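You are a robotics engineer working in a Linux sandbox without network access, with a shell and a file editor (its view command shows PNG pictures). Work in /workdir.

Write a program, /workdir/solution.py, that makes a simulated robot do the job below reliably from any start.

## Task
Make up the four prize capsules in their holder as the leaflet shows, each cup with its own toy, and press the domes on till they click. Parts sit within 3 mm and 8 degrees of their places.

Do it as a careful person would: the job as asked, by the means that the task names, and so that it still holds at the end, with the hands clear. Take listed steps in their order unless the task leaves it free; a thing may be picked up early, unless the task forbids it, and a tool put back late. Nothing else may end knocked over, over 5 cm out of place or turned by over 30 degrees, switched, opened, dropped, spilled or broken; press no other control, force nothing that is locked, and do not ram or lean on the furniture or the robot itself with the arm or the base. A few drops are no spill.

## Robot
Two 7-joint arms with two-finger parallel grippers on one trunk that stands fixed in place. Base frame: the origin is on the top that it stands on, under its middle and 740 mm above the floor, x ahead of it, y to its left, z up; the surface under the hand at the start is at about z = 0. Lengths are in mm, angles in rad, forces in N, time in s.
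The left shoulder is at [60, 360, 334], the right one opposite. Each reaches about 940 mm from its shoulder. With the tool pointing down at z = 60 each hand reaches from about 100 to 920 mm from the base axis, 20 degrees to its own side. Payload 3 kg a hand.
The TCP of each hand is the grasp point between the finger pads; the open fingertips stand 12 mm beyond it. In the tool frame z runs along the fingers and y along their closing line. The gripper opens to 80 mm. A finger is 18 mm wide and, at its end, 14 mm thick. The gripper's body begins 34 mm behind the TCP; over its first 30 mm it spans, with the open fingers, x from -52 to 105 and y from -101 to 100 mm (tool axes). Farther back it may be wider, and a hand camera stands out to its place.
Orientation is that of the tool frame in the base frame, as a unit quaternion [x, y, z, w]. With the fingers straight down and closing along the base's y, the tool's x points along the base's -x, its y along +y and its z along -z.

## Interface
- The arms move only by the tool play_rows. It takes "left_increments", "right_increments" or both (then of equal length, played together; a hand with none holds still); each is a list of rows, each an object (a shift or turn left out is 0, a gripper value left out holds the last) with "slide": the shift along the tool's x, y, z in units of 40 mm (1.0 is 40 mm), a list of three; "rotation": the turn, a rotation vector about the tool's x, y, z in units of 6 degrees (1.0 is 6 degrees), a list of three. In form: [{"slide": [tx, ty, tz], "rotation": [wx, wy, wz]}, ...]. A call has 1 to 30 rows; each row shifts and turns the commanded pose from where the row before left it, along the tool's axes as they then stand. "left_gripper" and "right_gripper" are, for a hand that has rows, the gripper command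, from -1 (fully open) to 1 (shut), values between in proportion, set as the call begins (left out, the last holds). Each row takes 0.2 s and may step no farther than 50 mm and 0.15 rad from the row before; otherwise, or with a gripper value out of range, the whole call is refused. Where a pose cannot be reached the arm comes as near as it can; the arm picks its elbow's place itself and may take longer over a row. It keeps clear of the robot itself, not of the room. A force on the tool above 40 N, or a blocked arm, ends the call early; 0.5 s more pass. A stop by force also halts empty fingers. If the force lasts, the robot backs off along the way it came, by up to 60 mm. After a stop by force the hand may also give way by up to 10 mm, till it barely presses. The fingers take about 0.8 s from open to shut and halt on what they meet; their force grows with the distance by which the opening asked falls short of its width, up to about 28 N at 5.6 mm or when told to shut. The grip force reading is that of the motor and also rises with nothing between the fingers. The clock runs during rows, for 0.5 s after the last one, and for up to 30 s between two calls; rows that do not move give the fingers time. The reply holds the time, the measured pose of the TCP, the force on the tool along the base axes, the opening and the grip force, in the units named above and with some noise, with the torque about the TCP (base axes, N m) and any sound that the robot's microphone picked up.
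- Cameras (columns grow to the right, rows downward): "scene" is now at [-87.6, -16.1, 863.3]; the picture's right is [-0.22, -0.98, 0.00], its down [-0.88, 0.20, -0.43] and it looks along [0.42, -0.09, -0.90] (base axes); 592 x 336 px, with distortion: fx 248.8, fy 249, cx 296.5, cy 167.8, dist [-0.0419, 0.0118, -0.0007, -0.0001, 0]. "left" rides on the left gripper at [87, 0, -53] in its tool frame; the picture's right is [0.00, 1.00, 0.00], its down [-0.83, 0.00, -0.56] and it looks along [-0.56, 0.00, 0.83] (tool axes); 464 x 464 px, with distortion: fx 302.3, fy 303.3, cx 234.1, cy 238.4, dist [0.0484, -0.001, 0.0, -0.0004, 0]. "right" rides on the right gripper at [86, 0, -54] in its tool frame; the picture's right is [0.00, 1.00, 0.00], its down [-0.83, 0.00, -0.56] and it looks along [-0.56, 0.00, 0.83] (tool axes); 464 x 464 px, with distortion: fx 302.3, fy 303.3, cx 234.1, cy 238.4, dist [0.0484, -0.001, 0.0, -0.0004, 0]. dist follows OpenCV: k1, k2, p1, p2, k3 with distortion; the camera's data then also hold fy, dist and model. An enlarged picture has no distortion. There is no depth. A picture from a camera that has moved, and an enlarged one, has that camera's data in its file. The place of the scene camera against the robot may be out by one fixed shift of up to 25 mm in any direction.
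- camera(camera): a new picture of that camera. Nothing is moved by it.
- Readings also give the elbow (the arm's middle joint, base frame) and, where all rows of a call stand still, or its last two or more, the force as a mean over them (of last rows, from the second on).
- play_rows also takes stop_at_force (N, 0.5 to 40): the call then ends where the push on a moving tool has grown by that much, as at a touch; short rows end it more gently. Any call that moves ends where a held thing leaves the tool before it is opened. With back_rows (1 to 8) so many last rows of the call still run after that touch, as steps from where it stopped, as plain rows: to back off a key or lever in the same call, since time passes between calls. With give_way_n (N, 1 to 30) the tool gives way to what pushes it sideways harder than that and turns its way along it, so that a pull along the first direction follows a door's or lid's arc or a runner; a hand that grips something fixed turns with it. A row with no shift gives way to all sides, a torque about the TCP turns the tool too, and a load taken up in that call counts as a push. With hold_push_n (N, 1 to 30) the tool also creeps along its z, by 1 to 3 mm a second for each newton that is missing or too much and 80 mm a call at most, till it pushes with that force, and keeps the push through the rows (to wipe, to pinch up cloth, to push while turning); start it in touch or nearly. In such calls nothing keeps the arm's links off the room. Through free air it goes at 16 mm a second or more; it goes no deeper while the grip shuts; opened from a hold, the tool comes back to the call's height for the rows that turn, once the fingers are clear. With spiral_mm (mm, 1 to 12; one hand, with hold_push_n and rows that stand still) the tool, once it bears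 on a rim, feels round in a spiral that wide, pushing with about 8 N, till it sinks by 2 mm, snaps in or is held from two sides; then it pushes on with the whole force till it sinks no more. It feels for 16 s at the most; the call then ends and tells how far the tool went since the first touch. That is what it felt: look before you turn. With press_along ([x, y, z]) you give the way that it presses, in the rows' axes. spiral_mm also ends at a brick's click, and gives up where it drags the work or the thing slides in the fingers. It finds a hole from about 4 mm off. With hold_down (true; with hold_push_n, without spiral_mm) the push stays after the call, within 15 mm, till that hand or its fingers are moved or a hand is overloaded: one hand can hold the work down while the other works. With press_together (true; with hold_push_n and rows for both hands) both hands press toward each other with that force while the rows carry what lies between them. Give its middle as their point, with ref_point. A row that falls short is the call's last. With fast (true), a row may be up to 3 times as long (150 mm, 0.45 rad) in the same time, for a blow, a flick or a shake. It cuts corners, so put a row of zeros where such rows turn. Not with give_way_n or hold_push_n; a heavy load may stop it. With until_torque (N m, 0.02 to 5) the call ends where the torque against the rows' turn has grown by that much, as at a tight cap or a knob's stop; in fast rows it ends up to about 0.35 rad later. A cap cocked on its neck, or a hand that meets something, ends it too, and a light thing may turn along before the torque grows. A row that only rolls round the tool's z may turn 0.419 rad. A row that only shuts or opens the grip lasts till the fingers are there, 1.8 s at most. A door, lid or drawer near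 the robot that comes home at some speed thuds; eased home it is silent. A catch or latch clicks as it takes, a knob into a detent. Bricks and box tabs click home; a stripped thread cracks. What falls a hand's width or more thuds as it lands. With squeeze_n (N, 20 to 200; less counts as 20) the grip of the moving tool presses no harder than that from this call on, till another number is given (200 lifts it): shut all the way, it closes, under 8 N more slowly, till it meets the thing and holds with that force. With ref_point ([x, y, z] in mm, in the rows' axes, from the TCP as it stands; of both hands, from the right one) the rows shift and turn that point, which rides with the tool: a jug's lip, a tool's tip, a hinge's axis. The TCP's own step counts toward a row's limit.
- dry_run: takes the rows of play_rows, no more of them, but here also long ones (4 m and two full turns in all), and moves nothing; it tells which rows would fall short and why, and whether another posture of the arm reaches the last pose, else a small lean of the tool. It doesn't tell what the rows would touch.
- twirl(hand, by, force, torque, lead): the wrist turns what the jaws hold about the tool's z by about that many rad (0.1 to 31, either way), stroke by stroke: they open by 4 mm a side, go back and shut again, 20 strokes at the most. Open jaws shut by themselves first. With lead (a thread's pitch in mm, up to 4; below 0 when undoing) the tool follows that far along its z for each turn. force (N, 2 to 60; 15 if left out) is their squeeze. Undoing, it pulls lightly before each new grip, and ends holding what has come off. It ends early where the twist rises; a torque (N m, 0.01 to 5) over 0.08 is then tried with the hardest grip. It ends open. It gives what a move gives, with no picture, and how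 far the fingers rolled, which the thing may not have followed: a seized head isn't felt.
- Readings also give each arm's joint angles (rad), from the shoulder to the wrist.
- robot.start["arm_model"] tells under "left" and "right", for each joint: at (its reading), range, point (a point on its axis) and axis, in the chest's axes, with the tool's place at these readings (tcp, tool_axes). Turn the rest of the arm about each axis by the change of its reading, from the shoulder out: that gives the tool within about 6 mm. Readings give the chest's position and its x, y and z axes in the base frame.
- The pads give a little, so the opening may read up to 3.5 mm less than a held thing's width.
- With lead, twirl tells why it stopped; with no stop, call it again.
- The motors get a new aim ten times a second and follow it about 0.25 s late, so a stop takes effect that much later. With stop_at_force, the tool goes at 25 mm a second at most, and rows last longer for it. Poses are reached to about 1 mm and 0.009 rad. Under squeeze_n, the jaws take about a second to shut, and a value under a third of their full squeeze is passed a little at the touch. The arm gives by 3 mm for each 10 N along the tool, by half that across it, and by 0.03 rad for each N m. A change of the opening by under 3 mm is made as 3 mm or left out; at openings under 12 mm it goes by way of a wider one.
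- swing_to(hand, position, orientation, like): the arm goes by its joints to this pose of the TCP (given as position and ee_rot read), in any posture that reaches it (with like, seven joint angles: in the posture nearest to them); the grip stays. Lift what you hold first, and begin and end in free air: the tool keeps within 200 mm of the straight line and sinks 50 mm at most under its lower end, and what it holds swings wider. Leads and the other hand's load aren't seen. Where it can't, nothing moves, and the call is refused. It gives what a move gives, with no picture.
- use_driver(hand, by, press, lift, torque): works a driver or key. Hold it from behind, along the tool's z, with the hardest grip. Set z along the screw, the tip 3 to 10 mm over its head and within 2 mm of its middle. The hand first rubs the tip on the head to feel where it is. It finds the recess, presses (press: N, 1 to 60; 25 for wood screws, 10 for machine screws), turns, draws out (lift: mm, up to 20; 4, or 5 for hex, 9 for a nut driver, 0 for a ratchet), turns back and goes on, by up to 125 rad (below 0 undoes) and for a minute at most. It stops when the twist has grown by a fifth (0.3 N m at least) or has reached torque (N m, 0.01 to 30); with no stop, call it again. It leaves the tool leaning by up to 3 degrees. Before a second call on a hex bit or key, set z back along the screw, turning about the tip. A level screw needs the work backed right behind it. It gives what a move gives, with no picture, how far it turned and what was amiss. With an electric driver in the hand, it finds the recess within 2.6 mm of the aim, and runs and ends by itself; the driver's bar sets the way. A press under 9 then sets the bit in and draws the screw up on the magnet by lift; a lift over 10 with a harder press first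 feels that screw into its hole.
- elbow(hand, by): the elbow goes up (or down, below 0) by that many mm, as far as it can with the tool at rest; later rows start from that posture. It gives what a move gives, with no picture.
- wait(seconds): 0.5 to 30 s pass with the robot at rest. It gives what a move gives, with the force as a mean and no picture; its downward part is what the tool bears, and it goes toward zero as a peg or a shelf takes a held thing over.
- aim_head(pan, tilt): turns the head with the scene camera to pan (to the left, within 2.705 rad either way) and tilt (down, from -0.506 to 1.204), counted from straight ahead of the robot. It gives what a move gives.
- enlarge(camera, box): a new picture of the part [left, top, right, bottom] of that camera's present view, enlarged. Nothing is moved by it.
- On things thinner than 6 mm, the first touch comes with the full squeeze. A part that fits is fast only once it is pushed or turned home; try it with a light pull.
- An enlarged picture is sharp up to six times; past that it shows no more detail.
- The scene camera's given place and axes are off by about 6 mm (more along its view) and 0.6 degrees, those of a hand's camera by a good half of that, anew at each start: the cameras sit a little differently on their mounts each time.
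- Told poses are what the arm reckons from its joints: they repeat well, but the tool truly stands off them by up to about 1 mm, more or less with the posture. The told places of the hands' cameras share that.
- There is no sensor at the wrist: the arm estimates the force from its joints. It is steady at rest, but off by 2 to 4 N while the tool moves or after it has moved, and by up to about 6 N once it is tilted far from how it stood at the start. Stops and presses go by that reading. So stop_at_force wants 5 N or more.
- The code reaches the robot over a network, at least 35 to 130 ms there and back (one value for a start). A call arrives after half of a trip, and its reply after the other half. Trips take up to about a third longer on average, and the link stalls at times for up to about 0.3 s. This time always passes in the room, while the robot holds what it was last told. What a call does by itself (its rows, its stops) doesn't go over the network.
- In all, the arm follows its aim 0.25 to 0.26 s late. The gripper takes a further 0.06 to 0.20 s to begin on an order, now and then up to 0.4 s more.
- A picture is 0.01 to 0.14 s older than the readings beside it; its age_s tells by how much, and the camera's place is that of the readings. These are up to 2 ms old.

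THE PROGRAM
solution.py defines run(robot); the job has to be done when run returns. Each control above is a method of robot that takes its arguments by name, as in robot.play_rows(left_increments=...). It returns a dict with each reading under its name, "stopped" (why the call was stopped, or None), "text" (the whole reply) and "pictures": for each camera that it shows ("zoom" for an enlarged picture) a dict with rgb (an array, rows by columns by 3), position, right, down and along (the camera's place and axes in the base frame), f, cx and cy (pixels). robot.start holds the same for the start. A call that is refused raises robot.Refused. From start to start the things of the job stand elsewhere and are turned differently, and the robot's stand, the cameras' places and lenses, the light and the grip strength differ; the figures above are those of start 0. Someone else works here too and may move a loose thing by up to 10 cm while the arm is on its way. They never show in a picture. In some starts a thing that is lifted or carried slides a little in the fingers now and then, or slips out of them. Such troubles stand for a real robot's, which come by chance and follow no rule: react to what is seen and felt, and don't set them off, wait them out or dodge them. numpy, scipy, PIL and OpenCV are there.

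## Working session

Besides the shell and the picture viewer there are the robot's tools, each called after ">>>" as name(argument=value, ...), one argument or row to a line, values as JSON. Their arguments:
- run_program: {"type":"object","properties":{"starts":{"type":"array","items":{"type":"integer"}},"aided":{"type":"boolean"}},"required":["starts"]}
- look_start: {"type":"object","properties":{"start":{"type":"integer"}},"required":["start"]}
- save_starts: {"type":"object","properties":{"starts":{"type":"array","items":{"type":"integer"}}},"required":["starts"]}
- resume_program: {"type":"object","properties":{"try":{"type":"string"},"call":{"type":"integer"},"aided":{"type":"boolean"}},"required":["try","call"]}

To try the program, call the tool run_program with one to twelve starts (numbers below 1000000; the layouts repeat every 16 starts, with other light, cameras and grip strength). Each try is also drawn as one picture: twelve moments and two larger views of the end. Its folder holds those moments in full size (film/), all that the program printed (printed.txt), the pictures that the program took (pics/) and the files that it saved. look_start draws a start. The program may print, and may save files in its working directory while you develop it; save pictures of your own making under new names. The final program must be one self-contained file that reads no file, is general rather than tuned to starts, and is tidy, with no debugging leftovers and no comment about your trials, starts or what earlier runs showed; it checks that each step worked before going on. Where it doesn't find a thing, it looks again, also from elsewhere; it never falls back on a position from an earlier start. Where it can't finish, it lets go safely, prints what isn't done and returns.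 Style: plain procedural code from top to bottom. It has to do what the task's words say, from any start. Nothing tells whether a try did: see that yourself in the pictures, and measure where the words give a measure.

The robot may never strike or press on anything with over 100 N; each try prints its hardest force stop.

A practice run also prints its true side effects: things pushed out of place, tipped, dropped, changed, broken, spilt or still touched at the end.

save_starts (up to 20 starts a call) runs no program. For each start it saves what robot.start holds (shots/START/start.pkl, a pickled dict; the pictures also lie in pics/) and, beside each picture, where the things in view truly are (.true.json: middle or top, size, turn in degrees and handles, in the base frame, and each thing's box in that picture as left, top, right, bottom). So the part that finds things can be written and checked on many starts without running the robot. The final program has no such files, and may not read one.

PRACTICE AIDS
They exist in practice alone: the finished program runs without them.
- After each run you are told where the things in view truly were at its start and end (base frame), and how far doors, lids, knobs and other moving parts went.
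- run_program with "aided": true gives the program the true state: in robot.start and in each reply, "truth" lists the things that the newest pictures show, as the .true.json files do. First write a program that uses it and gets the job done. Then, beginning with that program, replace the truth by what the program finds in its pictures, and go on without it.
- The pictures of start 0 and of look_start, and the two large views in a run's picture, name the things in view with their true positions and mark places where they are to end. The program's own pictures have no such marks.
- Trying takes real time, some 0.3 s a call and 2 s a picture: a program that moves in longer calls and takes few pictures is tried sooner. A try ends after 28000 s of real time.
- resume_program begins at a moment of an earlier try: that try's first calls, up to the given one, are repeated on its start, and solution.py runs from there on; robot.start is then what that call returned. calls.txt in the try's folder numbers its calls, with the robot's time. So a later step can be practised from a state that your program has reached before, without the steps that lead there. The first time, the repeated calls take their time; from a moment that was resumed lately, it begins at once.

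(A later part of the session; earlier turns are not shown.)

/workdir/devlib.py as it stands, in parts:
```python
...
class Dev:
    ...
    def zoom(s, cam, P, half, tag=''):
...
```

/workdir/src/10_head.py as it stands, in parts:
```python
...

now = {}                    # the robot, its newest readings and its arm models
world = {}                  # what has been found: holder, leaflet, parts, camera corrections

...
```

>>> run_program(
  starts=[0,1,2,3,4,5,6,7],
  aided=true,
)

```text
start 0: the program crashed; ended at 9 s after 12 calls; force stops 0; side effects: none; picture: runs/011_start0/film.png
truly, at the start (base frame, mm): pink capsule cup middle [82.0, 184.0, 13.0], turned 34.0 degrees; toy doll middle [198.0, -45.0, 16.0], turned 23.0 degrees; blue capsule cup middle [312.0, 185.0, 13.0], turned 163.0 degrees; toy cat middle [306.0, 258.0, 18.0], turned 11.0 degrees; orange capsule cup middle [229.0, 289.0, 13.0], turned -108.0 degrees; toy chick middle [118.0, -204.0, 16.0], turned 118.0 degrees; purple capsule cup middle [391.0, 300.0, 13.0], turned -136.0 degrees; toy frog middle [197.0, 8.0, 15.0], turned 126.0 degrees; clear capsule dome middle [216.0, -342.0, 16.0], turned 37.0 degrees; clear capsule dome middle [400.0, -273.0, 16.0], turned 149.0 degrees; clear capsule dome middle [82.0, -117.0, 16.0], turned 34.0 degrees; clear capsule dome middle [193.0, -434.0, 16.0], turned -82.0 degrees; capsule leaflet middle [575.0, 34.0, 133.0], turned -83.0 degrees; gift box leaflet middle [851.0, 280.0, 133.0], turned 90.0 degrees
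truly, at the end (base frame, mm): pink capsule cup middle [82.0, 184.0, 13.0], turned 34.0 degrees; toy doll middle [198.0, -45.0, 16.0], turned 23.0 degrees; blue capsule cup middle [312.0, 185.0, 13.0], turned 163.0 degrees; toy cat middle [306.0, 258.0, 18.0], turned 11.0 degrees; orange capsule cup middle [229.0, 289.0, 13.0], turned -108.0 degrees; toy chick middle [118.0, -204.0, 16.0], turned 118.0 degrees; purple capsule cup middle [391.0, 300.0, 13.0], turned -136.0 degrees; toy frog middle [197.0, 8.0, 15.0], turned 126.0 degrees; clear capsule dome middle [216.0, -342.0, 16.0], turned 37.0 degrees; clear capsule dome middle [400.0, -273.0, 16.0], turned 149.0 degrees; clear capsule dome middle [82.0, -117.0, 16.0], turned 34.0 degrees; clear capsule dome middle [193.0, -434.0, 16.0], turned -82.0 degrees
Traceback (most recent call last):
  File "solution.py", line 405, in run
    l=[t for t in r['truth'] if t['name']=='capsule leaflet'][0]; b=l['box']
      ~~~~~~~~~~~~~~~~~~~~~~~~~~~~~~~~~~~~~~~~~~~~~~~~~~~~~~~^^^
IndexError: list index out of range

start 1: the program crashed; ended at 9 s after 12 calls; force stops 0; side effects: none; picture: runs/011_start1/film.png
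truly, at the start (base frame, mm): pink capsule cup middle [233.0, 306.0, 13.0], turned 98.0 degrees; toy doll middle [262.0, -239.0, 16.0], turned 16.0 degrees; blue capsule cup middle [210.0, 135.0, 13.0], turned -11.0 degrees; toy cat middle [176.0, -242.0, 18.0], turned 148.0 degrees; orange capsule cup middle [445.0, -29.0, 13.0], turned -89.0 degrees; toy chick middle [367.0, -490.0, 16.0], turned -82.0 degrees; purple capsule cup middle [210.0, -93.0, 13.0], turned 52.0 degrees; toy frog middle [405.0, -182.0, 15.0], turned -104.0 degrees; clear capsule dome middle [428.0, -462.0, 16.0], turned -180.0 degrees; clear capsule dome middle [284.0, -431.0, 16.0], turned 121.0 degrees; clear capsule dome middle [395.0, -591.0, 16.0], turned -163.0 degrees; capsule leaflet middle [619.0, -154.0, 133.0], turned -89.0 degrees; gift box leaflet middle [901.0, 230.0, 133.0], turned 90.0 degrees
truly, at the end (base frame, mm): pink capsule cup middle [233.0, 306.0, 13.0], turned 98.0 degrees; toy doll middle [262.0, -239.0, 16.0], turned 16.0 degrees; blue capsule cup middle [210.0, 135.0, 13.0], turned -11.0 degrees; toy cat middle [176.0, -242.0, 18.0], turned 148.0 degrees; orange capsule cup middle [445.0, -29.0, 13.0], turned -89.0 degrees; toy chick middle [367.0, -490.0, 16.0], turned -82.0 degrees; purple capsule cup middle [210.0, -93.0, 13.0], turned 52.0 degrees; toy frog middle [405.0, -182.0, 15.0], turned -104.0 degrees; clear capsule dome middle [195.0, -389.0, 16.0], turned -62.0 degrees; clear capsule dome middle [428.0, -462.0, 16.0], turned -180.0 degrees; clear capsule dome middle [284.0, -431.0, 16.0], turned 121.0 degrees; clear capsule dome middle [395.0, -591.0, 16.0], turned -163.0 degrees
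Traceback (most recent call last):
  File "solution.py", line 405, in run
    l=[t for t in r['truth'] if t['name']=='capsule leaflet'][0]; b=l['box']
      ~~~~~~~~~~~~~~~~~~~~~~~~~~~~~~~~~~~~~~~~~~~~~~~~~~~~~~~^^^
IndexError: list index out of range

start 2: the program crashed; ended at 10 s after 12 calls; force stops 0; side effects: none; picture: runs/011_start2/film.png
truly, at the start (base frame, mm): pink capsule cup middle [413.0, 207.0, 13.0], turned 65.0 degrees; toy doll middle [412.0, -326.0, 16.0], turned -104.0 degrees; blue capsule cup middle [484.0, 336.0, 13.0], turned -51.0 degrees; toy cat middle [473.0, 81.0, 18.0], turned 173.0 degrees; orange capsule cup middle [241.0, 124.0, 13.0], turned -25.0 degrees; toy chick middle [222.0, -39.0, 16.0], turned 14.0 degrees; purple capsule cup middle [283.0, 261.0, 13.0], turned -164.0 degrees; toy frog middle [481.0, 134.0, 15.0], turned 174.0 degrees; clear capsule dome middle [262.0, -409.0, 16.0], turned 126.0 degrees; clear capsule dome middle [175.0, -198.0, 16.0], turned 146.0 degrees; clear capsule dome middle [448.0, -25.0, 16.0], turned -136.0 degrees; clear capsule dome middle [406.0, -538.0, 16.0], turned 43.0 degrees; capsule leaflet middle [632.0, -27.0, 133.0], turned -88.0 degrees; gift box leaflet middle [901.0, 280.0, 133.0], turned 90.0 degrees
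truly, at the end (base frame, mm): pink capsule cup middle [413.0, 207.0, 13.0], turned 65.0 degrees; toy doll middle [412.0, -326.0, 16.0], turned -104.0 degrees; blue capsule cup middle [484.0, 336.0, 13.0], turned -51.0 degrees; toy cat middle [473.0, 81.0, 18.0], turned 173.0 degrees; orange capsule cup middle [241.0, 124.0, 13.0], turned -25.0 degrees; toy chick middle [222.0, -39.0, 16.0], turned 14.0 degrees; purple capsule cup middle [283.0, 261.0, 13.0], turned -164.0 degrees; toy frog middle [481.0, 134.0, 15.0], turned 174.0 degrees; clear capsule dome middle [262.0, -409.0, 16.0], turned 126.0 degrees; clear capsule dome middle [175.0, -198.0, 16.0], turned 146.0 degrees; clear capsule dome middle [448.0, -25.0, 16.0], turned -136.0 degrees; clear capsule dome middle [406.0, -538.0, 16.0], turned 43.0 degrees
Traceback (most recent call last):
  File "solution.py", line 405, in run
    l=[t for t in r['truth'] if t['name']=='capsule leaflet'][0]; b=l['box']
      ~~~~~~~~~~~~~~~~~~~~~~~~~~~~~~~~~~~~~~~~~~~~~~~~~~~~~~~^^^
IndexError: list index out of range

start 3: the program crashed; ended at 10 s after 12 calls; force stops 0; side effects: none; picture: runs/011_start3/film.png
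truly, at the start (base frame, mm): pink capsule cup middle [180.0, -80.0, 13.0], turned -157.0 degrees; toy doll middle [229.0, 125.0, 16.0], turned 54.0 degrees; blue capsule cup middle [310.0, 155.0, 13.0], turned -140.0 degrees; toy cat middle [235.0, -264.0, 18.0], turned -169.0 degrees; orange capsule cup middle [314.0, 339.0, 13.0], turned 96.0 degrees; toy chick middle [282.0, -512.0, 16.0], turned 133.0 degrees; purple capsule cup middle [444.0, -117.0, 13.0], turned 71.0 degrees; toy frog middle [93.0, 215.0, 15.0], turned -27.0 degrees; clear capsule dome middle [447.0, -353.0, 16.0], turned 132.0 degrees; clear capsule dome middle [273.0, -200.0, 16.0], turned -87.0 degrees; clear capsule dome middle [447.0, -255.0, 16.0], turned -158.0 degrees; capsule leaflet middle [632.0, -41.0, 133.0], turned -95.0 degrees
truly, at the end (base frame, mm): pink capsule cup middle [180.0, -80.0, 13.0], turned -157.0 degrees; toy doll middle [229.0, 125.0, 16.0], turned 54.0 degrees; blue capsule cup middle [310.0, 155.0, 13.0], turned -140.0 degrees; toy cat middle [235.0, -264.0, 18.0], turned -169.0 degrees; orange capsule cup middle [314.0, 339.0, 13.0], turned 96.0 degrees; toy chick middle [282.0, -512.0, 16.0], turned 133.0 degrees; purple capsule cup middle [444.0, -117.0, 13.0], turned 71.0 degrees; toy frog middle [93.0, 215.0, 15.0], turned -27.0 degrees; clear capsule dome middle [447.0, -353.0, 16.0], turned 132.0 degrees; clear capsule dome middle [273.0, -200.0, 16.0], turned -87.0 degrees; clear capsule dome middle [447.0, -255.0, 16.0], turned -158.0 degrees
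Traceback (most recent call last):
  File "solution.py", line 405, in run
    l=[t for t in r['truth'] if t['name']=='capsule leaflet'][0]; b=l['box']
      ~~~~~~~~~~~~~~~~~~~~~~~~~~~~~~~~~~~~~~~~~~~~~~~~~~~~~~~^^^
IndexError: list index out of range

start 4: the program crashed; ended at 10 s after 12 calls; force stops 0; side effects: none; picture: runs/011_start4/film.png
truly, at the start (base frame, mm): pink capsule cup middle [472.0, 117.0, 13.0], turned -42.0 degrees; toy doll middle [256.0, -126.0, 16.0], turned -85.0 degrees; blue capsule cup middle [175.0, 4.0, 13.0], turned -136.0 degrees; toy cat middle [269.0, -25.0, 18.0], turned -21.0 degrees; orange capsule cup middle [429.0, -102.0, 13.0], turned 145.0 degrees; purple capsule cup middle [175.0, 261.0, 13.0], turned -96.0 degrees; toy frog middle [239.0, -208.0, 15.0], turned -13.0 degrees; clear capsule dome middle [277.0, -377.0, 16.0], turned -28.0 degrees; clear capsule dome middle [438.0, -273.0, 16.0], turned 34.0 degrees; clear capsule dome middle [173.0, -101.0, 16.0], turned -152.0 degrees; clear capsule dome middle [377.0, -432.0, 16.0], turned -120.0 degrees; capsule leaflet middle [624.0, -155.0, 133.0], turned -96.0 degrees; gift box leaflet middle [901.0, 230.0, 133.0], turned 90.0 degrees
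truly, at the end (base frame, mm): pink capsule cup middle [472.0, 117.0, 13.0], turned -42.0 degrees; toy doll middle [256.0, -126.0, 16.0], turned -85.0 degrees; blue capsule cup middle [175.0, 4.0, 13.0], turned -136.0 degrees; toy cat middle [269.0, -25.0, 18.0], turned -21.0 degrees; orange capsule cup middle [429.0, -102.0, 13.0], turned 145.0 degrees; purple capsule cup middle [175.0, 261.0, 13.0], turned -96.0 degrees; toy frog middle [239.0, -208.0, 15.0], turned -13.0 degrees; clear capsule dome middle [277.0, -377.0, 16.0], turned -28.0 degrees; clear capsule dome middle [438.0, -273.0, 16.0], turned 34.0 degrees; clear capsule dome middle [173.0, -101.0, 16.0], turned -152.0 degrees; clear capsule dome middle [377.0, -432.0, 16.0], turned -120.0 degrees
Traceback (most recent call last):
  File "solution.py", line 405, in run
    l=[t for t in r['truth'] if t['name']=='capsule leaflet'][0]; b=l['box']
      ~~~~~~~~~~~~~~~~~~~~~~~~~~~~~~~~~~~~~~~~~~~~~~~~~~~~~~~^^^
IndexError: list index out of range

start 5: the program crashed; ended at 10 s after 12 calls; force stops 0; side effects: none; picture: runs/011_start5/film.png
truly, at the start (base frame, mm): pink capsule cup middle [217.0, 192.0, 13.0], turned -25.0 degrees; toy doll middle [441.0, -195.0, 16.0], turned 13.0 degrees; blue capsule cup middle [428.0, 73.0, 13.0], turned -120.0 degrees; toy cat middle [130.0, -204.0, 18.0], turned -153.0 degrees; orange capsule cup middle [318.0, 124.0, 13.0], turned -47.0 degrees; toy chick middle [194.0, -335.0, 16.0], turned 66.0 degrees; purple capsule cup middle [248.0, -148.0, 13.0], turned -75.0 degrees; toy frog middle [439.0, -41.0, 15.0], turned -47.0 degrees; clear capsule dome middle [433.0, -486.0, 16.0], turned 76.0 degrees; clear capsule dome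 middle [244.0, -263.0, 16.0], turned -140.0 degrees; clear capsule dome middle [442.0, -336.0, 16.0], turned -108.0 degrees; capsule leaflet middle [621.0, -170.0, 133.0], turned -98.0 degrees
truly, at the end (base frame, mm): pink capsule cup middle [217.0, 192.0, 13.0], turned -25.0 degrees; toy doll middle [441.0, -195.0, 16.0], turned 13.0 degrees; blue capsule cup middle [428.0, 73.0, 13.0], turned -120.0 degrees; toy cat middle [130.0, -204.0, 18.0], turned -153.0 degrees; orange capsule cup middle [318.0, 124.0, 13.0], turned -47.0 degrees; toy chick middle [194.0, -335.0, 16.0], turned 66.0 degrees; purple capsule cup middle [248.0, -148.0, 13.0], turned -75.0 degrees; toy frog middle [439.0, -41.0, 15.0], turned -47.0 degrees; clear capsule dome middle [433.0, -486.0, 16.0], turned 76.0 degrees; clear capsule dome middle [244.0, -263.0, 16.0], turned -140.0 degrees; clear capsule dome middle [442.0, -336.0, 16.0], turned -108.0 degrees
Traceback (most recent call last):
  File "solution.py", line 405, in run
    l=[t for t in r['truth'] if t['name']=='capsule leaflet'][0]; b=l['box']
      ~~~~~~~~~~~~~~~~~~~~~~~~~~~~~~~~~~~~~~~~~~~~~~~~~~~~~~~^^^
IndexError: list index out of range

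start 6: the program crashed; ended at 11 s after 12 calls; force stops 0; side effects: none; picture: runs/011_start6/film.png
truly, at the start (base frame, mm): pink capsule cup middle [377.0, 467.0, 13.0], turned 85.0 degrees; toy doll middle [435.0, 416.0, 16.0], turned 0.0 degrees; blue capsule cup middle [432.0, 145.0, 13.0], turned -102.0 degrees; toy cat middle [226.0, 79.0, 18.0], turned -76.0 degrees; orange capsule cup middle [150.0, 227.0, 13.0], turned 35.0 degrees; toy chick middle [410.0, 349.0, 16.0], turned 172.0 degrees; purple capsule cup middle [246.0, 299.0, 13.0], turned 111.0 degrees; toy frog middle [250.0, -82.0, 15.0], turned 38.0 degrees; clear capsule dome middle [246.0, 192.0, 16.0], turned -79.0 degrees; clear capsule dome middle [157.0, -221.0, 16.0], turned 148.0 degrees; clear capsule dome middle [434.0, -230.0, 16.0], turned -76.0 degrees; clear capsule dome middle [115.0, -72.0, 16.0], turned 58.0 degrees; capsule leaflet middle [638.0, 183.0, 133.0], turned -85.0 degrees
truly, at the end (base frame, mm): pink capsule cup middle [377.0, 467.0, 13.0], turned 85.0 degrees; toy doll middle [435.0, 416.0, 16.0], turned 0.0 degrees; blue capsule cup middle [432.0, 145.0, 13.0], turned -102.0 degrees; toy cat middle [226.0, 79.0, 18.0], turned -76.0 degrees; orange capsule cup middle [150.0, 227.0, 13.0], turned 35.0 degrees; toy chick middle [410.0, 349.0, 16.0], turned 172.0 degrees; purple capsule cup middle [246.0, 299.0, 13.0], turned 111.0 degrees; toy frog middle [250.0, -82.0, 15.0], turned 38.0 degrees; clear capsule dome middle [246.0, 192.0, 16.0], turned -79.0 degrees; clear capsule dome middle [157.0, -221.0, 16.0], turned 148.0 degrees; clear capsule dome middle [434.0, -230.0, 16.0], turned -76.0 degrees; clear capsule dome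 middle [115.0, -72.0, 16.0], turned 58.0 degrees; dish cloth middle [551.0, -699.0, 41.0], its own corners [[393.0, -854.0, 41.0], [695.0, -857.0, 42.0], [704.0, -553.0, 41.0], [401.0, -551.0, 41.0]], 100% lying open
Traceback (most recent call last):
  File "solution.py", line 405, in run
    l=[t for t in r['truth'] if t['name']=='capsule leaflet'][0]; b=l['box']
      ~~~~~~~~~~~~~~~~~~~~~~~~~~~~~~~~~~~~~~~~~~~~~~~~~~~~~~~^^^
IndexError: list index out of range

start 7: the program crashed; ended at 9 s after 12 calls; force stops 0; side effects: none; picture: runs/011_start7/film.png
truly, at the start (base frame, mm): pink capsule cup middle [283.0, 445.0, 13.0], turned -3.0 degrees; toy doll middle [212.0, 161.0, 16.0], turned 22.0 degrees; blue capsule cup middle [449.0, 266.0, 13.0], turned -116.0 degrees; toy cat middle [245.0, -6.0, 18.0], turned -66.0 degrees; orange capsule cup middle [453.0, 88.0, 13.0], turned 87.0 degrees; toy chick middle [245.0, 66.0, 16.0], turned 149.0 degrees; purple capsule cup middle [194.0, 247.0, 13.0], turned 5.0 degrees; toy frog middle [90.0, -152.0, 15.0], turned 35.0 degrees; clear capsule dome middle [340.0, -482.0, 16.0], turned 24.0 degrees; clear capsule dome middle [284.0, -253.0, 16.0], turned -170.0 degrees; clear capsule dome middle [465.0, -270.0, 16.0], turned -32.0 degrees; clear capsule dome middle [259.0, -104.0, 16.0], turned 56.0 degrees; capsule leaflet middle [635.0, -38.0, 133.0], turned -85.0 degrees
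truly, at the end (base frame, mm): pink capsule cup middle [283.0, 445.0, 13.0], turned -3.0 degrees; toy doll middle [212.0, 161.0, 16.0], turned 22.0 degrees; blue capsule cup middle [449.0, 266.0, 13.0], turned -116.0 degrees; toy cat middle [245.0, -6.0, 18.0], turned -66.0 degrees; orange capsule cup middle [453.0, 88.0, 13.0], turned 87.0 degrees; toy chick middle [245.0, 66.0, 16.0], turned 149.0 degrees; purple capsule cup middle [194.0, 247.0, 13.0], turned 5.0 degrees; toy frog middle [90.0, -152.0, 15.0], turned 35.0 degrees; clear capsule dome middle [340.0, -482.0, 16.0], turned 24.0 degrees; clear capsule dome middle [284.0, -253.0, 16.0], turned -170.0 degrees; clear capsule dome middle [465.0, -270.0, 16.0], turned -32.0 degrees; clear capsule dome middle [259.0, -104.0, 16.0], turned 56.0 degrees
Traceback (most recent call last):
  File "solution.py", line 405, in run
    l=[t for t in r['truth'] if t['name']=='capsule leaflet'][0]; b=l['box']
      ~~~~~~~~~~~~~~~~~~~~~~~~~~~~~~~~~~~~~~~~~~~~~~~~~~~~~~~^^^
IndexError: list index out of range
```

```bash
cd /workdir; ls runs/011_start3/pics; python3 - <<'EOF'
import cv2,glob,json,numpy as np
print(cv2.imread(sorted(glob.glob('runs/011_start3/pics/*zoom.png'))[0]).shape, open(sorted(glob.glob('runs/011_start3/pics/*zoom.json'))[0]).read())
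ims=[cv2.imread(sorted(glob.glob(f'runs/011_start{i}/pics/*scene.png'))[-1]) for i in (3,4,5,6)]
cv2.imwrite('pics/a.png',cv2.resize(np.vstack([np.hstack(ims[:2]),np.hstack(ims[2:])]),None,fx=1.4,fy=1.4,interpolation=cv2.INTER_CUBIC))
EOF
```

```text
000_left.json
000_left.png
000_right.json
000_right.png
000_scene.json
000_scene.png
007_scene.json
007_scene.png
008_zoom.json
008_zoom.png
009_zoom.json
009_zoom.png
010_zoom.json
010_zoom.png
011_zoom.json
011_zoom.png
012_zoom.json
012_zoom.png
013_zoom.json
013_zoom.png
(335, 592, 3) {"position": [-82.9, 0.1, 865.6], "right": [0.0005, -1.0, 0.0], "down": [-0.8913, -0.0005, -0.4534], "along": [0.4534, 0.0002, -0.8913], "f": 887.1, "cx": 769.7, "cy": 226.5, "age_s": 0.031}
```

View /workdir/pics/a.png

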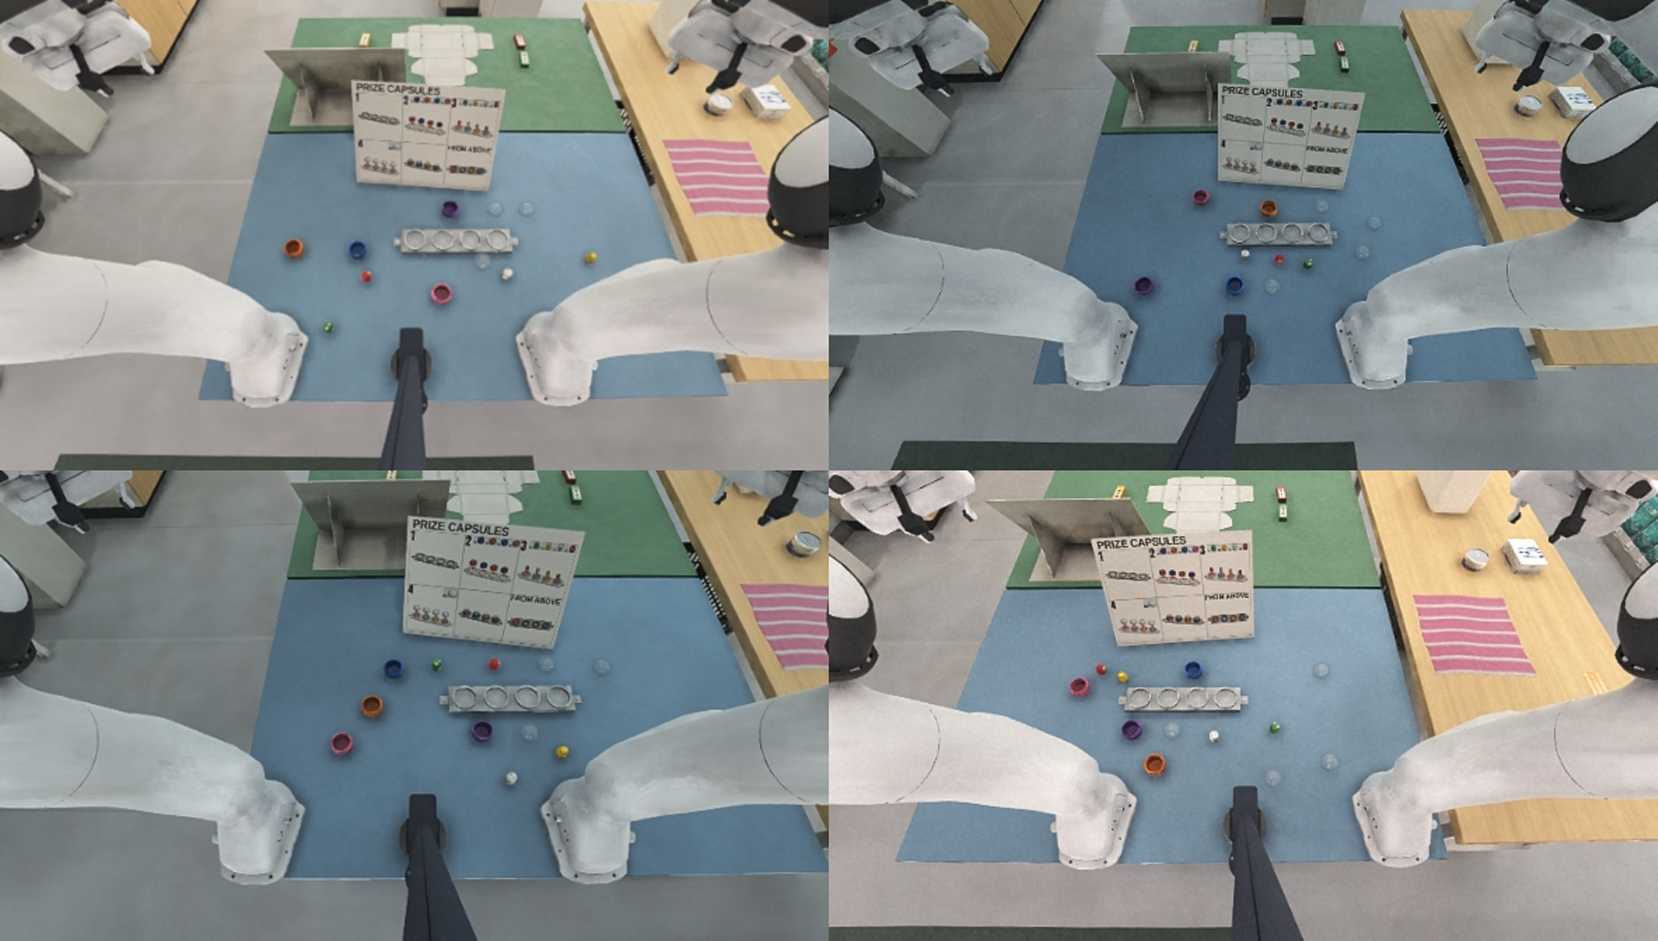

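```bash
cd /workdir; cat > dv.py <<'EOF'
import json,glob,pickle,sys,time,re
exec(''.join(open(f).read() for f in sorted(glob.glob('/workdir/src/[0-8]*.py'))))
np.set_printoptions(precision=2,suppress=True,linewidth=170)
def trace(*a): print(*a)
def load_pic(f):
    p=json.load(open(f[:-4]+'.json')); p['rgb']=cv2.imread(f)[...,::-1].copy(); return p
def save(name,ims,cols=None,sc=1):
    cols=cols or len(ims); h=max(i.shape[0] for i in ims); w=max(i.shape[1] for i in ims)
    W=np.zeros((h*((len(ims)+cols-1)//cols),w*cols,3),np.uint8)
    for k,i in enumerate(ims):
        if i.ndim==2: i=np.dstack([i]*3)
        W[(k//cols)*h:(k//cols)*h+i.shape[0],(k%cols)*w:(k%cols)*w+i.shape[1]]=np.clip(i,0,255)
    if sc!=1: W=cv2.resize(W,None,fx=sc,fy=sc,interpolation=cv2.INTER_AREA if sc<1 else cv2.INTER_CUBIC)
    cv2.imwrite(name,W[...,::-1])
def truth0(i): return json.load(open(f'/workdir/shots/{i%16}/pics/000_scene.true.json'))['things']
EOF
cat > src/40_see.py <<'EOF'

# ---------------------------------------------------------------- pictures

def view_of(picture, camera):
    """A picture with its camera's told place and axes (right, down, along as columns)."""
    left, _, right = np.linalg.svd(np.column_stack([picture["right"], picture["down"], picture["along"]]))
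    return {"camera": camera, "rgb": picture["rgb"].astype(np.float32), "f": picture["f"],
            "centre": np.array([picture["cx"], picture["cy"]]),
            "told": (np.array(picture["position"], float), left @ right)}


def camera_pose(view):
    """The camera's place and axes, with the correction found for its mount."""
    (place, axes), fix = view["told"], world.get(view["camera"] + " fix", np.zeros(6))
    return place + axes @ fix[:3], axes @ Rotation.from_rotvec(fix[3:]).as_matrix()


def project(view, points):
    place, axes = camera_pose(view)
    local = (points - place) @ axes
    return view["centre"] + view["f"] * local[..., :2] / np.maximum(local[..., 2:], 1e-3)


def unproject(view, pixels, z):
    """Where the rays through these pixels meet the level z."""
    place, axes = camera_pose(view)
    flat = (np.asarray(pixels, float) - view["centre"]) / view["f"]
    rays = np.concatenate([flat, np.ones(flat.shape[:-1] + (1,))], -1) @ axes.T
    return place + rays * ((z - place[2]) / rays[..., 2])[..., None]


def sample(view, points, image=None):
    """The picture's values at these points (rows by columns by 3); NaN outside it."""
    pixels = project(view, points).astype(np.float32)
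    return cv2.remap(view["rgb"] if image is None else image, pixels[..., 0], pixels[..., 1], cv2.INTER_LINEAR,
                     borderValue=(np.nan,) * 3)


def level_grid(middle, half_size, step, z):
    """Points of a level patch, laid out as the robot sees them: x up the rows, y to the left."""
    xs, ys = (middle[k] - step * np.arange(-round(half_size[k] / step), round(half_size[k] / step) + 1) for k in (0, 1))
    return np.stack(np.broadcast_arrays(xs[:, None], ys, z), -1)
EOF
cat > t_mos.py <<'EOF'
from dv import *
ims=[]
for i in (0,1,4,5):
    V=[view_of(load_pic(f),'scene') for f in sorted(glob.glob(f'runs/011_start{i}/pics/*zoom.png'))]
    G=level_grid((330,-80),(330,680),1.6,13.)
    M=np.full(G.shape,np.nan,np.float32)
    for v in V:
        s=sample(v,G); M=np.where(np.isnan(s),M,s)
    ims.append(np.nan_to_num(M))
save('pics/a.png',ims,2)
import collections
print(collections.Counter((t['name'],tuple(t['size'])) for i in range(16) for t in truth0(i) if 'leaf' not in t['name']))
print([round(pickle.load(open(f'shots/{i}/start.pkl','rb'))['pictures'][c]['f']) for c in ('scene','left') for i in range(16)])
print({pickle.load(open(f'shots/{i}/start.pkl','rb'))['pictures'][c]['rgb'].shape for c in ('scene','left') for i in range(16)})
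EOF
python3 t_mos.py
```

```text
Counter({('clear capsule dome', (53.0, 53.0, 32.0)): 58, ('pink capsule cup', (52.0, 52.0, 26.0)): 16, ('toy doll', (26.0, 26.0, 31.0)): 16, ('blue capsule cup', (52.0, 52.0, 26.0)): 16, ('toy cat', (24.0, 24.0, 35.0)): 16, ('orange capsule cup', (52.0, 52.0, 26.0)): 16, ('purple capsule cup', (52.0, 52.0, 26.0)): 16, ('toy chick', (26.0, 26.0, 32.0)): 15, ('toy frog', (26.0, 26.0, 29.0)): 15})
[249, 273, 265, 232, 222, 270, 243, 275, 240, 229, 214, 243, 243, 213, 290, 292, 302, 302, 302, 302, 302, 302, 302, 302, 302, 302, 302, 302, 302, 302, 302, 302]
{(336, 592, 3), (464, 464, 3)}
```

View /workdir/pics/a.png

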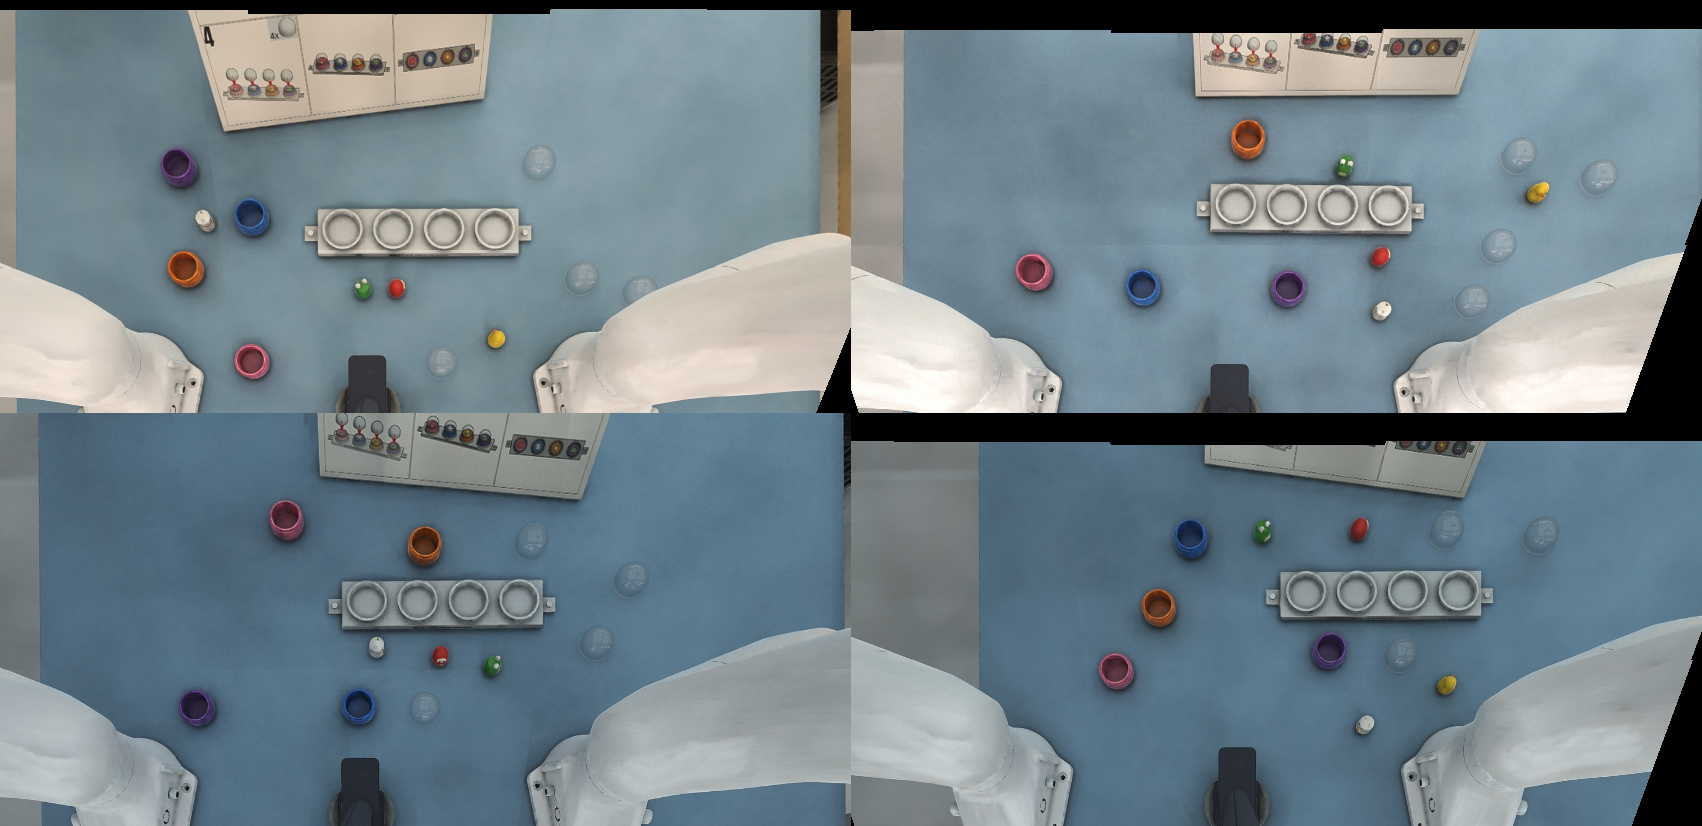

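```bash
cd /workdir; cat >> src/40_see.py <<'EOF'


def blurred(image, weight, sigma):
    """Weighted local mean of an image."""
    weight = weight.astype(np.float32)
    total = cv2.GaussianBlur(weight, (0, 0), sigma)
    if image.ndim == 3:
        weight, total = weight[..., None], total[..., None]
    return cv2.GaussianBlur(np.nan_to_num(image) * weight, (0, 0), sigma) / np.maximum(total, 1e-6)


def against_table(patch, step):
    """A level patch with its light evened out, so that the bare table has its own colour all over."""
    logs = np.log(patch + 4)
    tint = logs - logs.mean(2, keepdims=True)
    bluish = np.abs(tint - (np.log(TABLE) - np.log(TABLE).mean())).max(2) < 0.2
    if bluish.mean() < 0.02:
        return np.full_like(patch, np.nan)
    bare = np.abs(tint - np.median(tint[bluish], 0)).max(2) < 0.07
    for reach in (0.25, 0.12):
        ground = cv2.resize(blurred(logs[::4, ::4], bare[::4, ::4], 12 / step), patch.shape[1::-1])
        bare = np.abs(logs - ground).max(2) < reach
    return np.exp(logs - ground) * TABLE.astype(np.float32)


def hue_saturation_value(rgb):
    hsv = cv2.cvtColor(np.nan_to_num(rgb).astype(np.float32), cv2.COLOR_RGB2HSV)
    return hsv[..., 0], hsv[..., 1], hsv[..., 2]
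EOF
cat >> src/10_head.py <<'EOF'
EOF
python3 - <<'EOF'
s=open('/workdir/src/10_head.py').read()
s=s.replace('''
now = {} ''','''
TABLE = np.array([100.0, 135.0, 160.0])     # colour of the table's top in white light
SHEET = (420, 297)                          # width and height of the leaflet

now = {} ''')
open('/workdir/src/10_head.py','w').write(s)
EOF
cat > t_col.py <<'EOF'
from dv import *
import collections
S=collections.defaultdict(list)
for i in range(8):
    V=[view_of(load_pic(f),'scene') for f in sorted(glob.glob(f'runs/011_start{i}/pics/*zoom.png'))]
    G=level_grid((330,-80),(330,680),1.5,14.)
    M=np.full(G.shape,np.nan,np.float32)
    for v in V:
        s=against_table(sample(v,G),1.5); M=np.where(np.isnan(s),M,s)
    if i in (0,4): S['im'].append(np.nan_to_num(M))
    H,Sa,Va=hue_saturation_value(M)
    for t in truth0(i):
        if 'leaf' in t['name']: continue
        d=np.linalg.norm(G[...,:2]-t['centre'][:2],axis=2)
        near=d<t['size'][0]/2+14
        dev=np.abs(np.log(M/TABLE)).max(2)
        if 'dome' in t['name']:
            S['dome'].append(np.nanmedian(np.log(M/TABLE)[d<14],0)); continue
        m=near&(dev>0.35)
        if 'blue' not in t['name'] and 'cat' not in t['name']: m&=np.abs(H-205)>30
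        h=(H[m]+40)%360-40 if 'pink' in t['name'] or 'doll' in t['name'] else H[m]
        S[t['name']].append(np.r_[np.percentile(h,[15,50,85]),np.percentile(Sa[m],[15,50,85])*100,np.percentile(Va[m],[15,50,85])])
    gr=(Sa<0.15)&(Va>150)&(np.abs(G[...,0]-335)<30)&(np.abs(G[...,1]+40)<200); S['holder'].append(np.median(M[gr],0))
save('pics/a.png',S.pop('im'),2,0.9)
for k,v in S.items():
    v=np.array(v); print(k,'\n  ',np.round(v.min(0),2 if k=='dome' else 0),'\n  ',np.round(v.max(0),2 if k=='dome' else 0))
EOF
python3 t_col.py 2>&1 | grep -v Warn
```

```text
  return _methods._mean(a, axis=axis, dtype=dtype,
  ret = um.true_divide(
pink capsule cup 
   [-34. -25. -20.  30.  35.  43.  81. 104. 151.] 
   [-26. -20. 263.  38.  47.  55.  94. 115. 170.]
toy doll 
   [-21.  -3.  -1.  14.  46.  60.  68.  91. 108.] 
   [ -0.   4. 134.  53.  67.  71. 124. 161. 190.]
blue capsule cup 
   [201. 216. 219.  21.  53.  66.  77. 101. 139.] 
   [217. 220. 222.  52.  66.  75.  95. 117. 188.]
toy cat 
   [150. 185. 200.   7.   8.  17.  80. 100. 124.] 
   [194. 206. 208.  14.  36.  38. 157. 221. 242.]
orange capsule cup 
   [ 18.  20.  23.  41.  56.  68.  83. 107. 156.] 
   [ 19.  21.  27.  53.  66.  82. 102. 120. 174.]
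toy chick 
   [ 50.  52.  56.  21.  54.  66.  78. 119. 140.] 
   [ 53.  55.  79.  43.  70.  73. 134. 165. 196.]
purple capsule cup 
   [244. 248. 258.  29.  38.  44.  60.  82. 123.] 
   [254. 260. 264.  37.  44.  54.  88.  97. 133.]
toy frog 
   [119. 123. 147.  14.  43.  49.  73.  90. 102.] 
   [125. 133. 155.  42.  51.  54. 102. 118. 206.]
dome 
   [-0.09 -0.1  -0.11] 
   [0.16 0.09 0.06]
holder 
   [nan nan nan] 
   [nan nan nan]
```

View /workdir/pics/a.png

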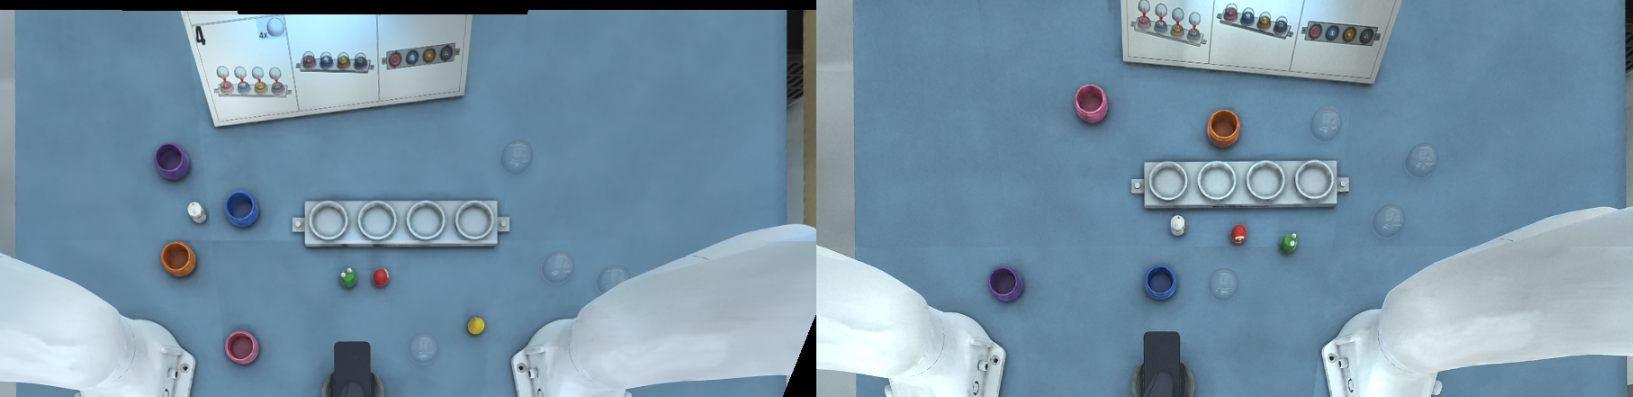

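```bash
cd /workdir; cat ba.py; sed -i 's/TABLE = np.array(\[100.0, 135.0, 160.0\])/TABLE = np.array([112.0, 135.0, 150.0])/' src/10_head.py; sed -i 's/if .blue. not in t\[.name.\] and .cat. not in t\[.name.\]: m&=np.abs(H-205)>30/m\&=(Sa>0.35) if "cat" not in t["name"] else Va>160/' t_col.py;  python3 t_col.py 2>&1 | grep -v Warn | tr -d '\n' | sed 's/\] *\([a-z]\)/]\n\1/g'
```

```text
from vis import *
import sys
L=pickle.load(open('runs/005_start14/log.pkl','rb'))
def rings(h,g):
    u=np.array([-np.sin(h[2]),np.cos(h[2])])
    return [h[:2]+u*g[0]*(k-1.5) for k in range(4)]
def edges(pic,gray,c,r,z,fix,sign,win,n=72):
    P=circle(c,r,z,n); p=project(pic,P,fix); 
    t=np.roll(p,-1,0)-np.roll(p,1,0); t/=np.linalg.norm(t,axis=1)[:,None]; nrm=np.stack([t[:,1],-t[:,0]],1)
    nrm*=np.sign(((project(pic,circle(c,r+1,z,n),fix)-p)*nrm).sum(1))[:,None]
    s=np.arange(-win,win+.01,.25); q=p[:,None]+nrm[:,None]*s[None,:,None]
    prof=ndi.map_coordinates(gray,[q[...,1],q[...,0]],order=1,cval=np.nan)
    g=sign*np.gradient(prof,axis=1)*4; ok=np.isfinite(g).all(1); g=np.nan_to_num(g)
    k=g.argmax(1); ok&=(k>0)&(k<len(s)-1)&(g.max(1)>4)
    w=np.clip(g-0.6*g.max(1)[:,None],0,None)*(np.abs(np.arange(len(s))[None]-k[:,None])<=5)
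    off=(w*s).sum(1)/np.maximum(w.sum(1),1e-9)
    return ok,p+nrm*off[:,None],nrm
for hand in ('right','left'):
    V=[l for l in L if l['cam']==hand]
    G=[cv2.GaussianBlur(l['pic']['rgb'].astype(np.float32).mean(2),(0,0),0.7) for l in V]
    x=np.r_[np.zeros(6),338,-27,0,81,27.5,31.5,20]
    # coarse start per view
    best=[]
    for it,win in enumerate((9,7,5,4,3,2,2,1.5,1.5)):
        obs=[]
        for i,(l,g) in enumerate(zip(V,G)):
            for k,c in enumerate(rings(x[6:9],x[9:])):
                for j,sg in ((0,1),(1,-1)):
                    ok,q,n=edges(l['pic'],g,c,x[10+j],x[12],x[:6],sg,win)
                    obs.append((i,k,j,ok,q,n))
        def res(x,sep=False):
            C=rings(x[6:9],x[9:])
            R=[((project(V[i]['pic'],circle(C[k],x[10+j],x[12],72),x[:6])-q)*n).sum(1)[ok] for i,k,j,ok,q,n in obs]
            return R if sep else np.concatenate(R)
        o=least_squares(res,x,loss='cauchy',f_scale=max(.4,win/4),x_scale=[1,1,1,.005,.005,.005,1,1,.005,1,1,1,1]); x=o.x
    print(hand,np.round(x,4),np.median(abs(o.fun)),len(o.fun))
    R=res(x,True); print([round(float(np.median(abs(np.concatenate([r for r,ob in zip(R,obs) if ob[0]==i])))),2) for i in range(len(V))])
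    np.save(f'fix_{hand}.npy',x)
    save(f'pics/ba_{hand}.png',[draw(l['pic'],[circle(c,r,x[12],40) for c in rings(x[6:9],x[9:]) for r in x[10:12]],x[:6],1) for l in V[:8]],4)
```

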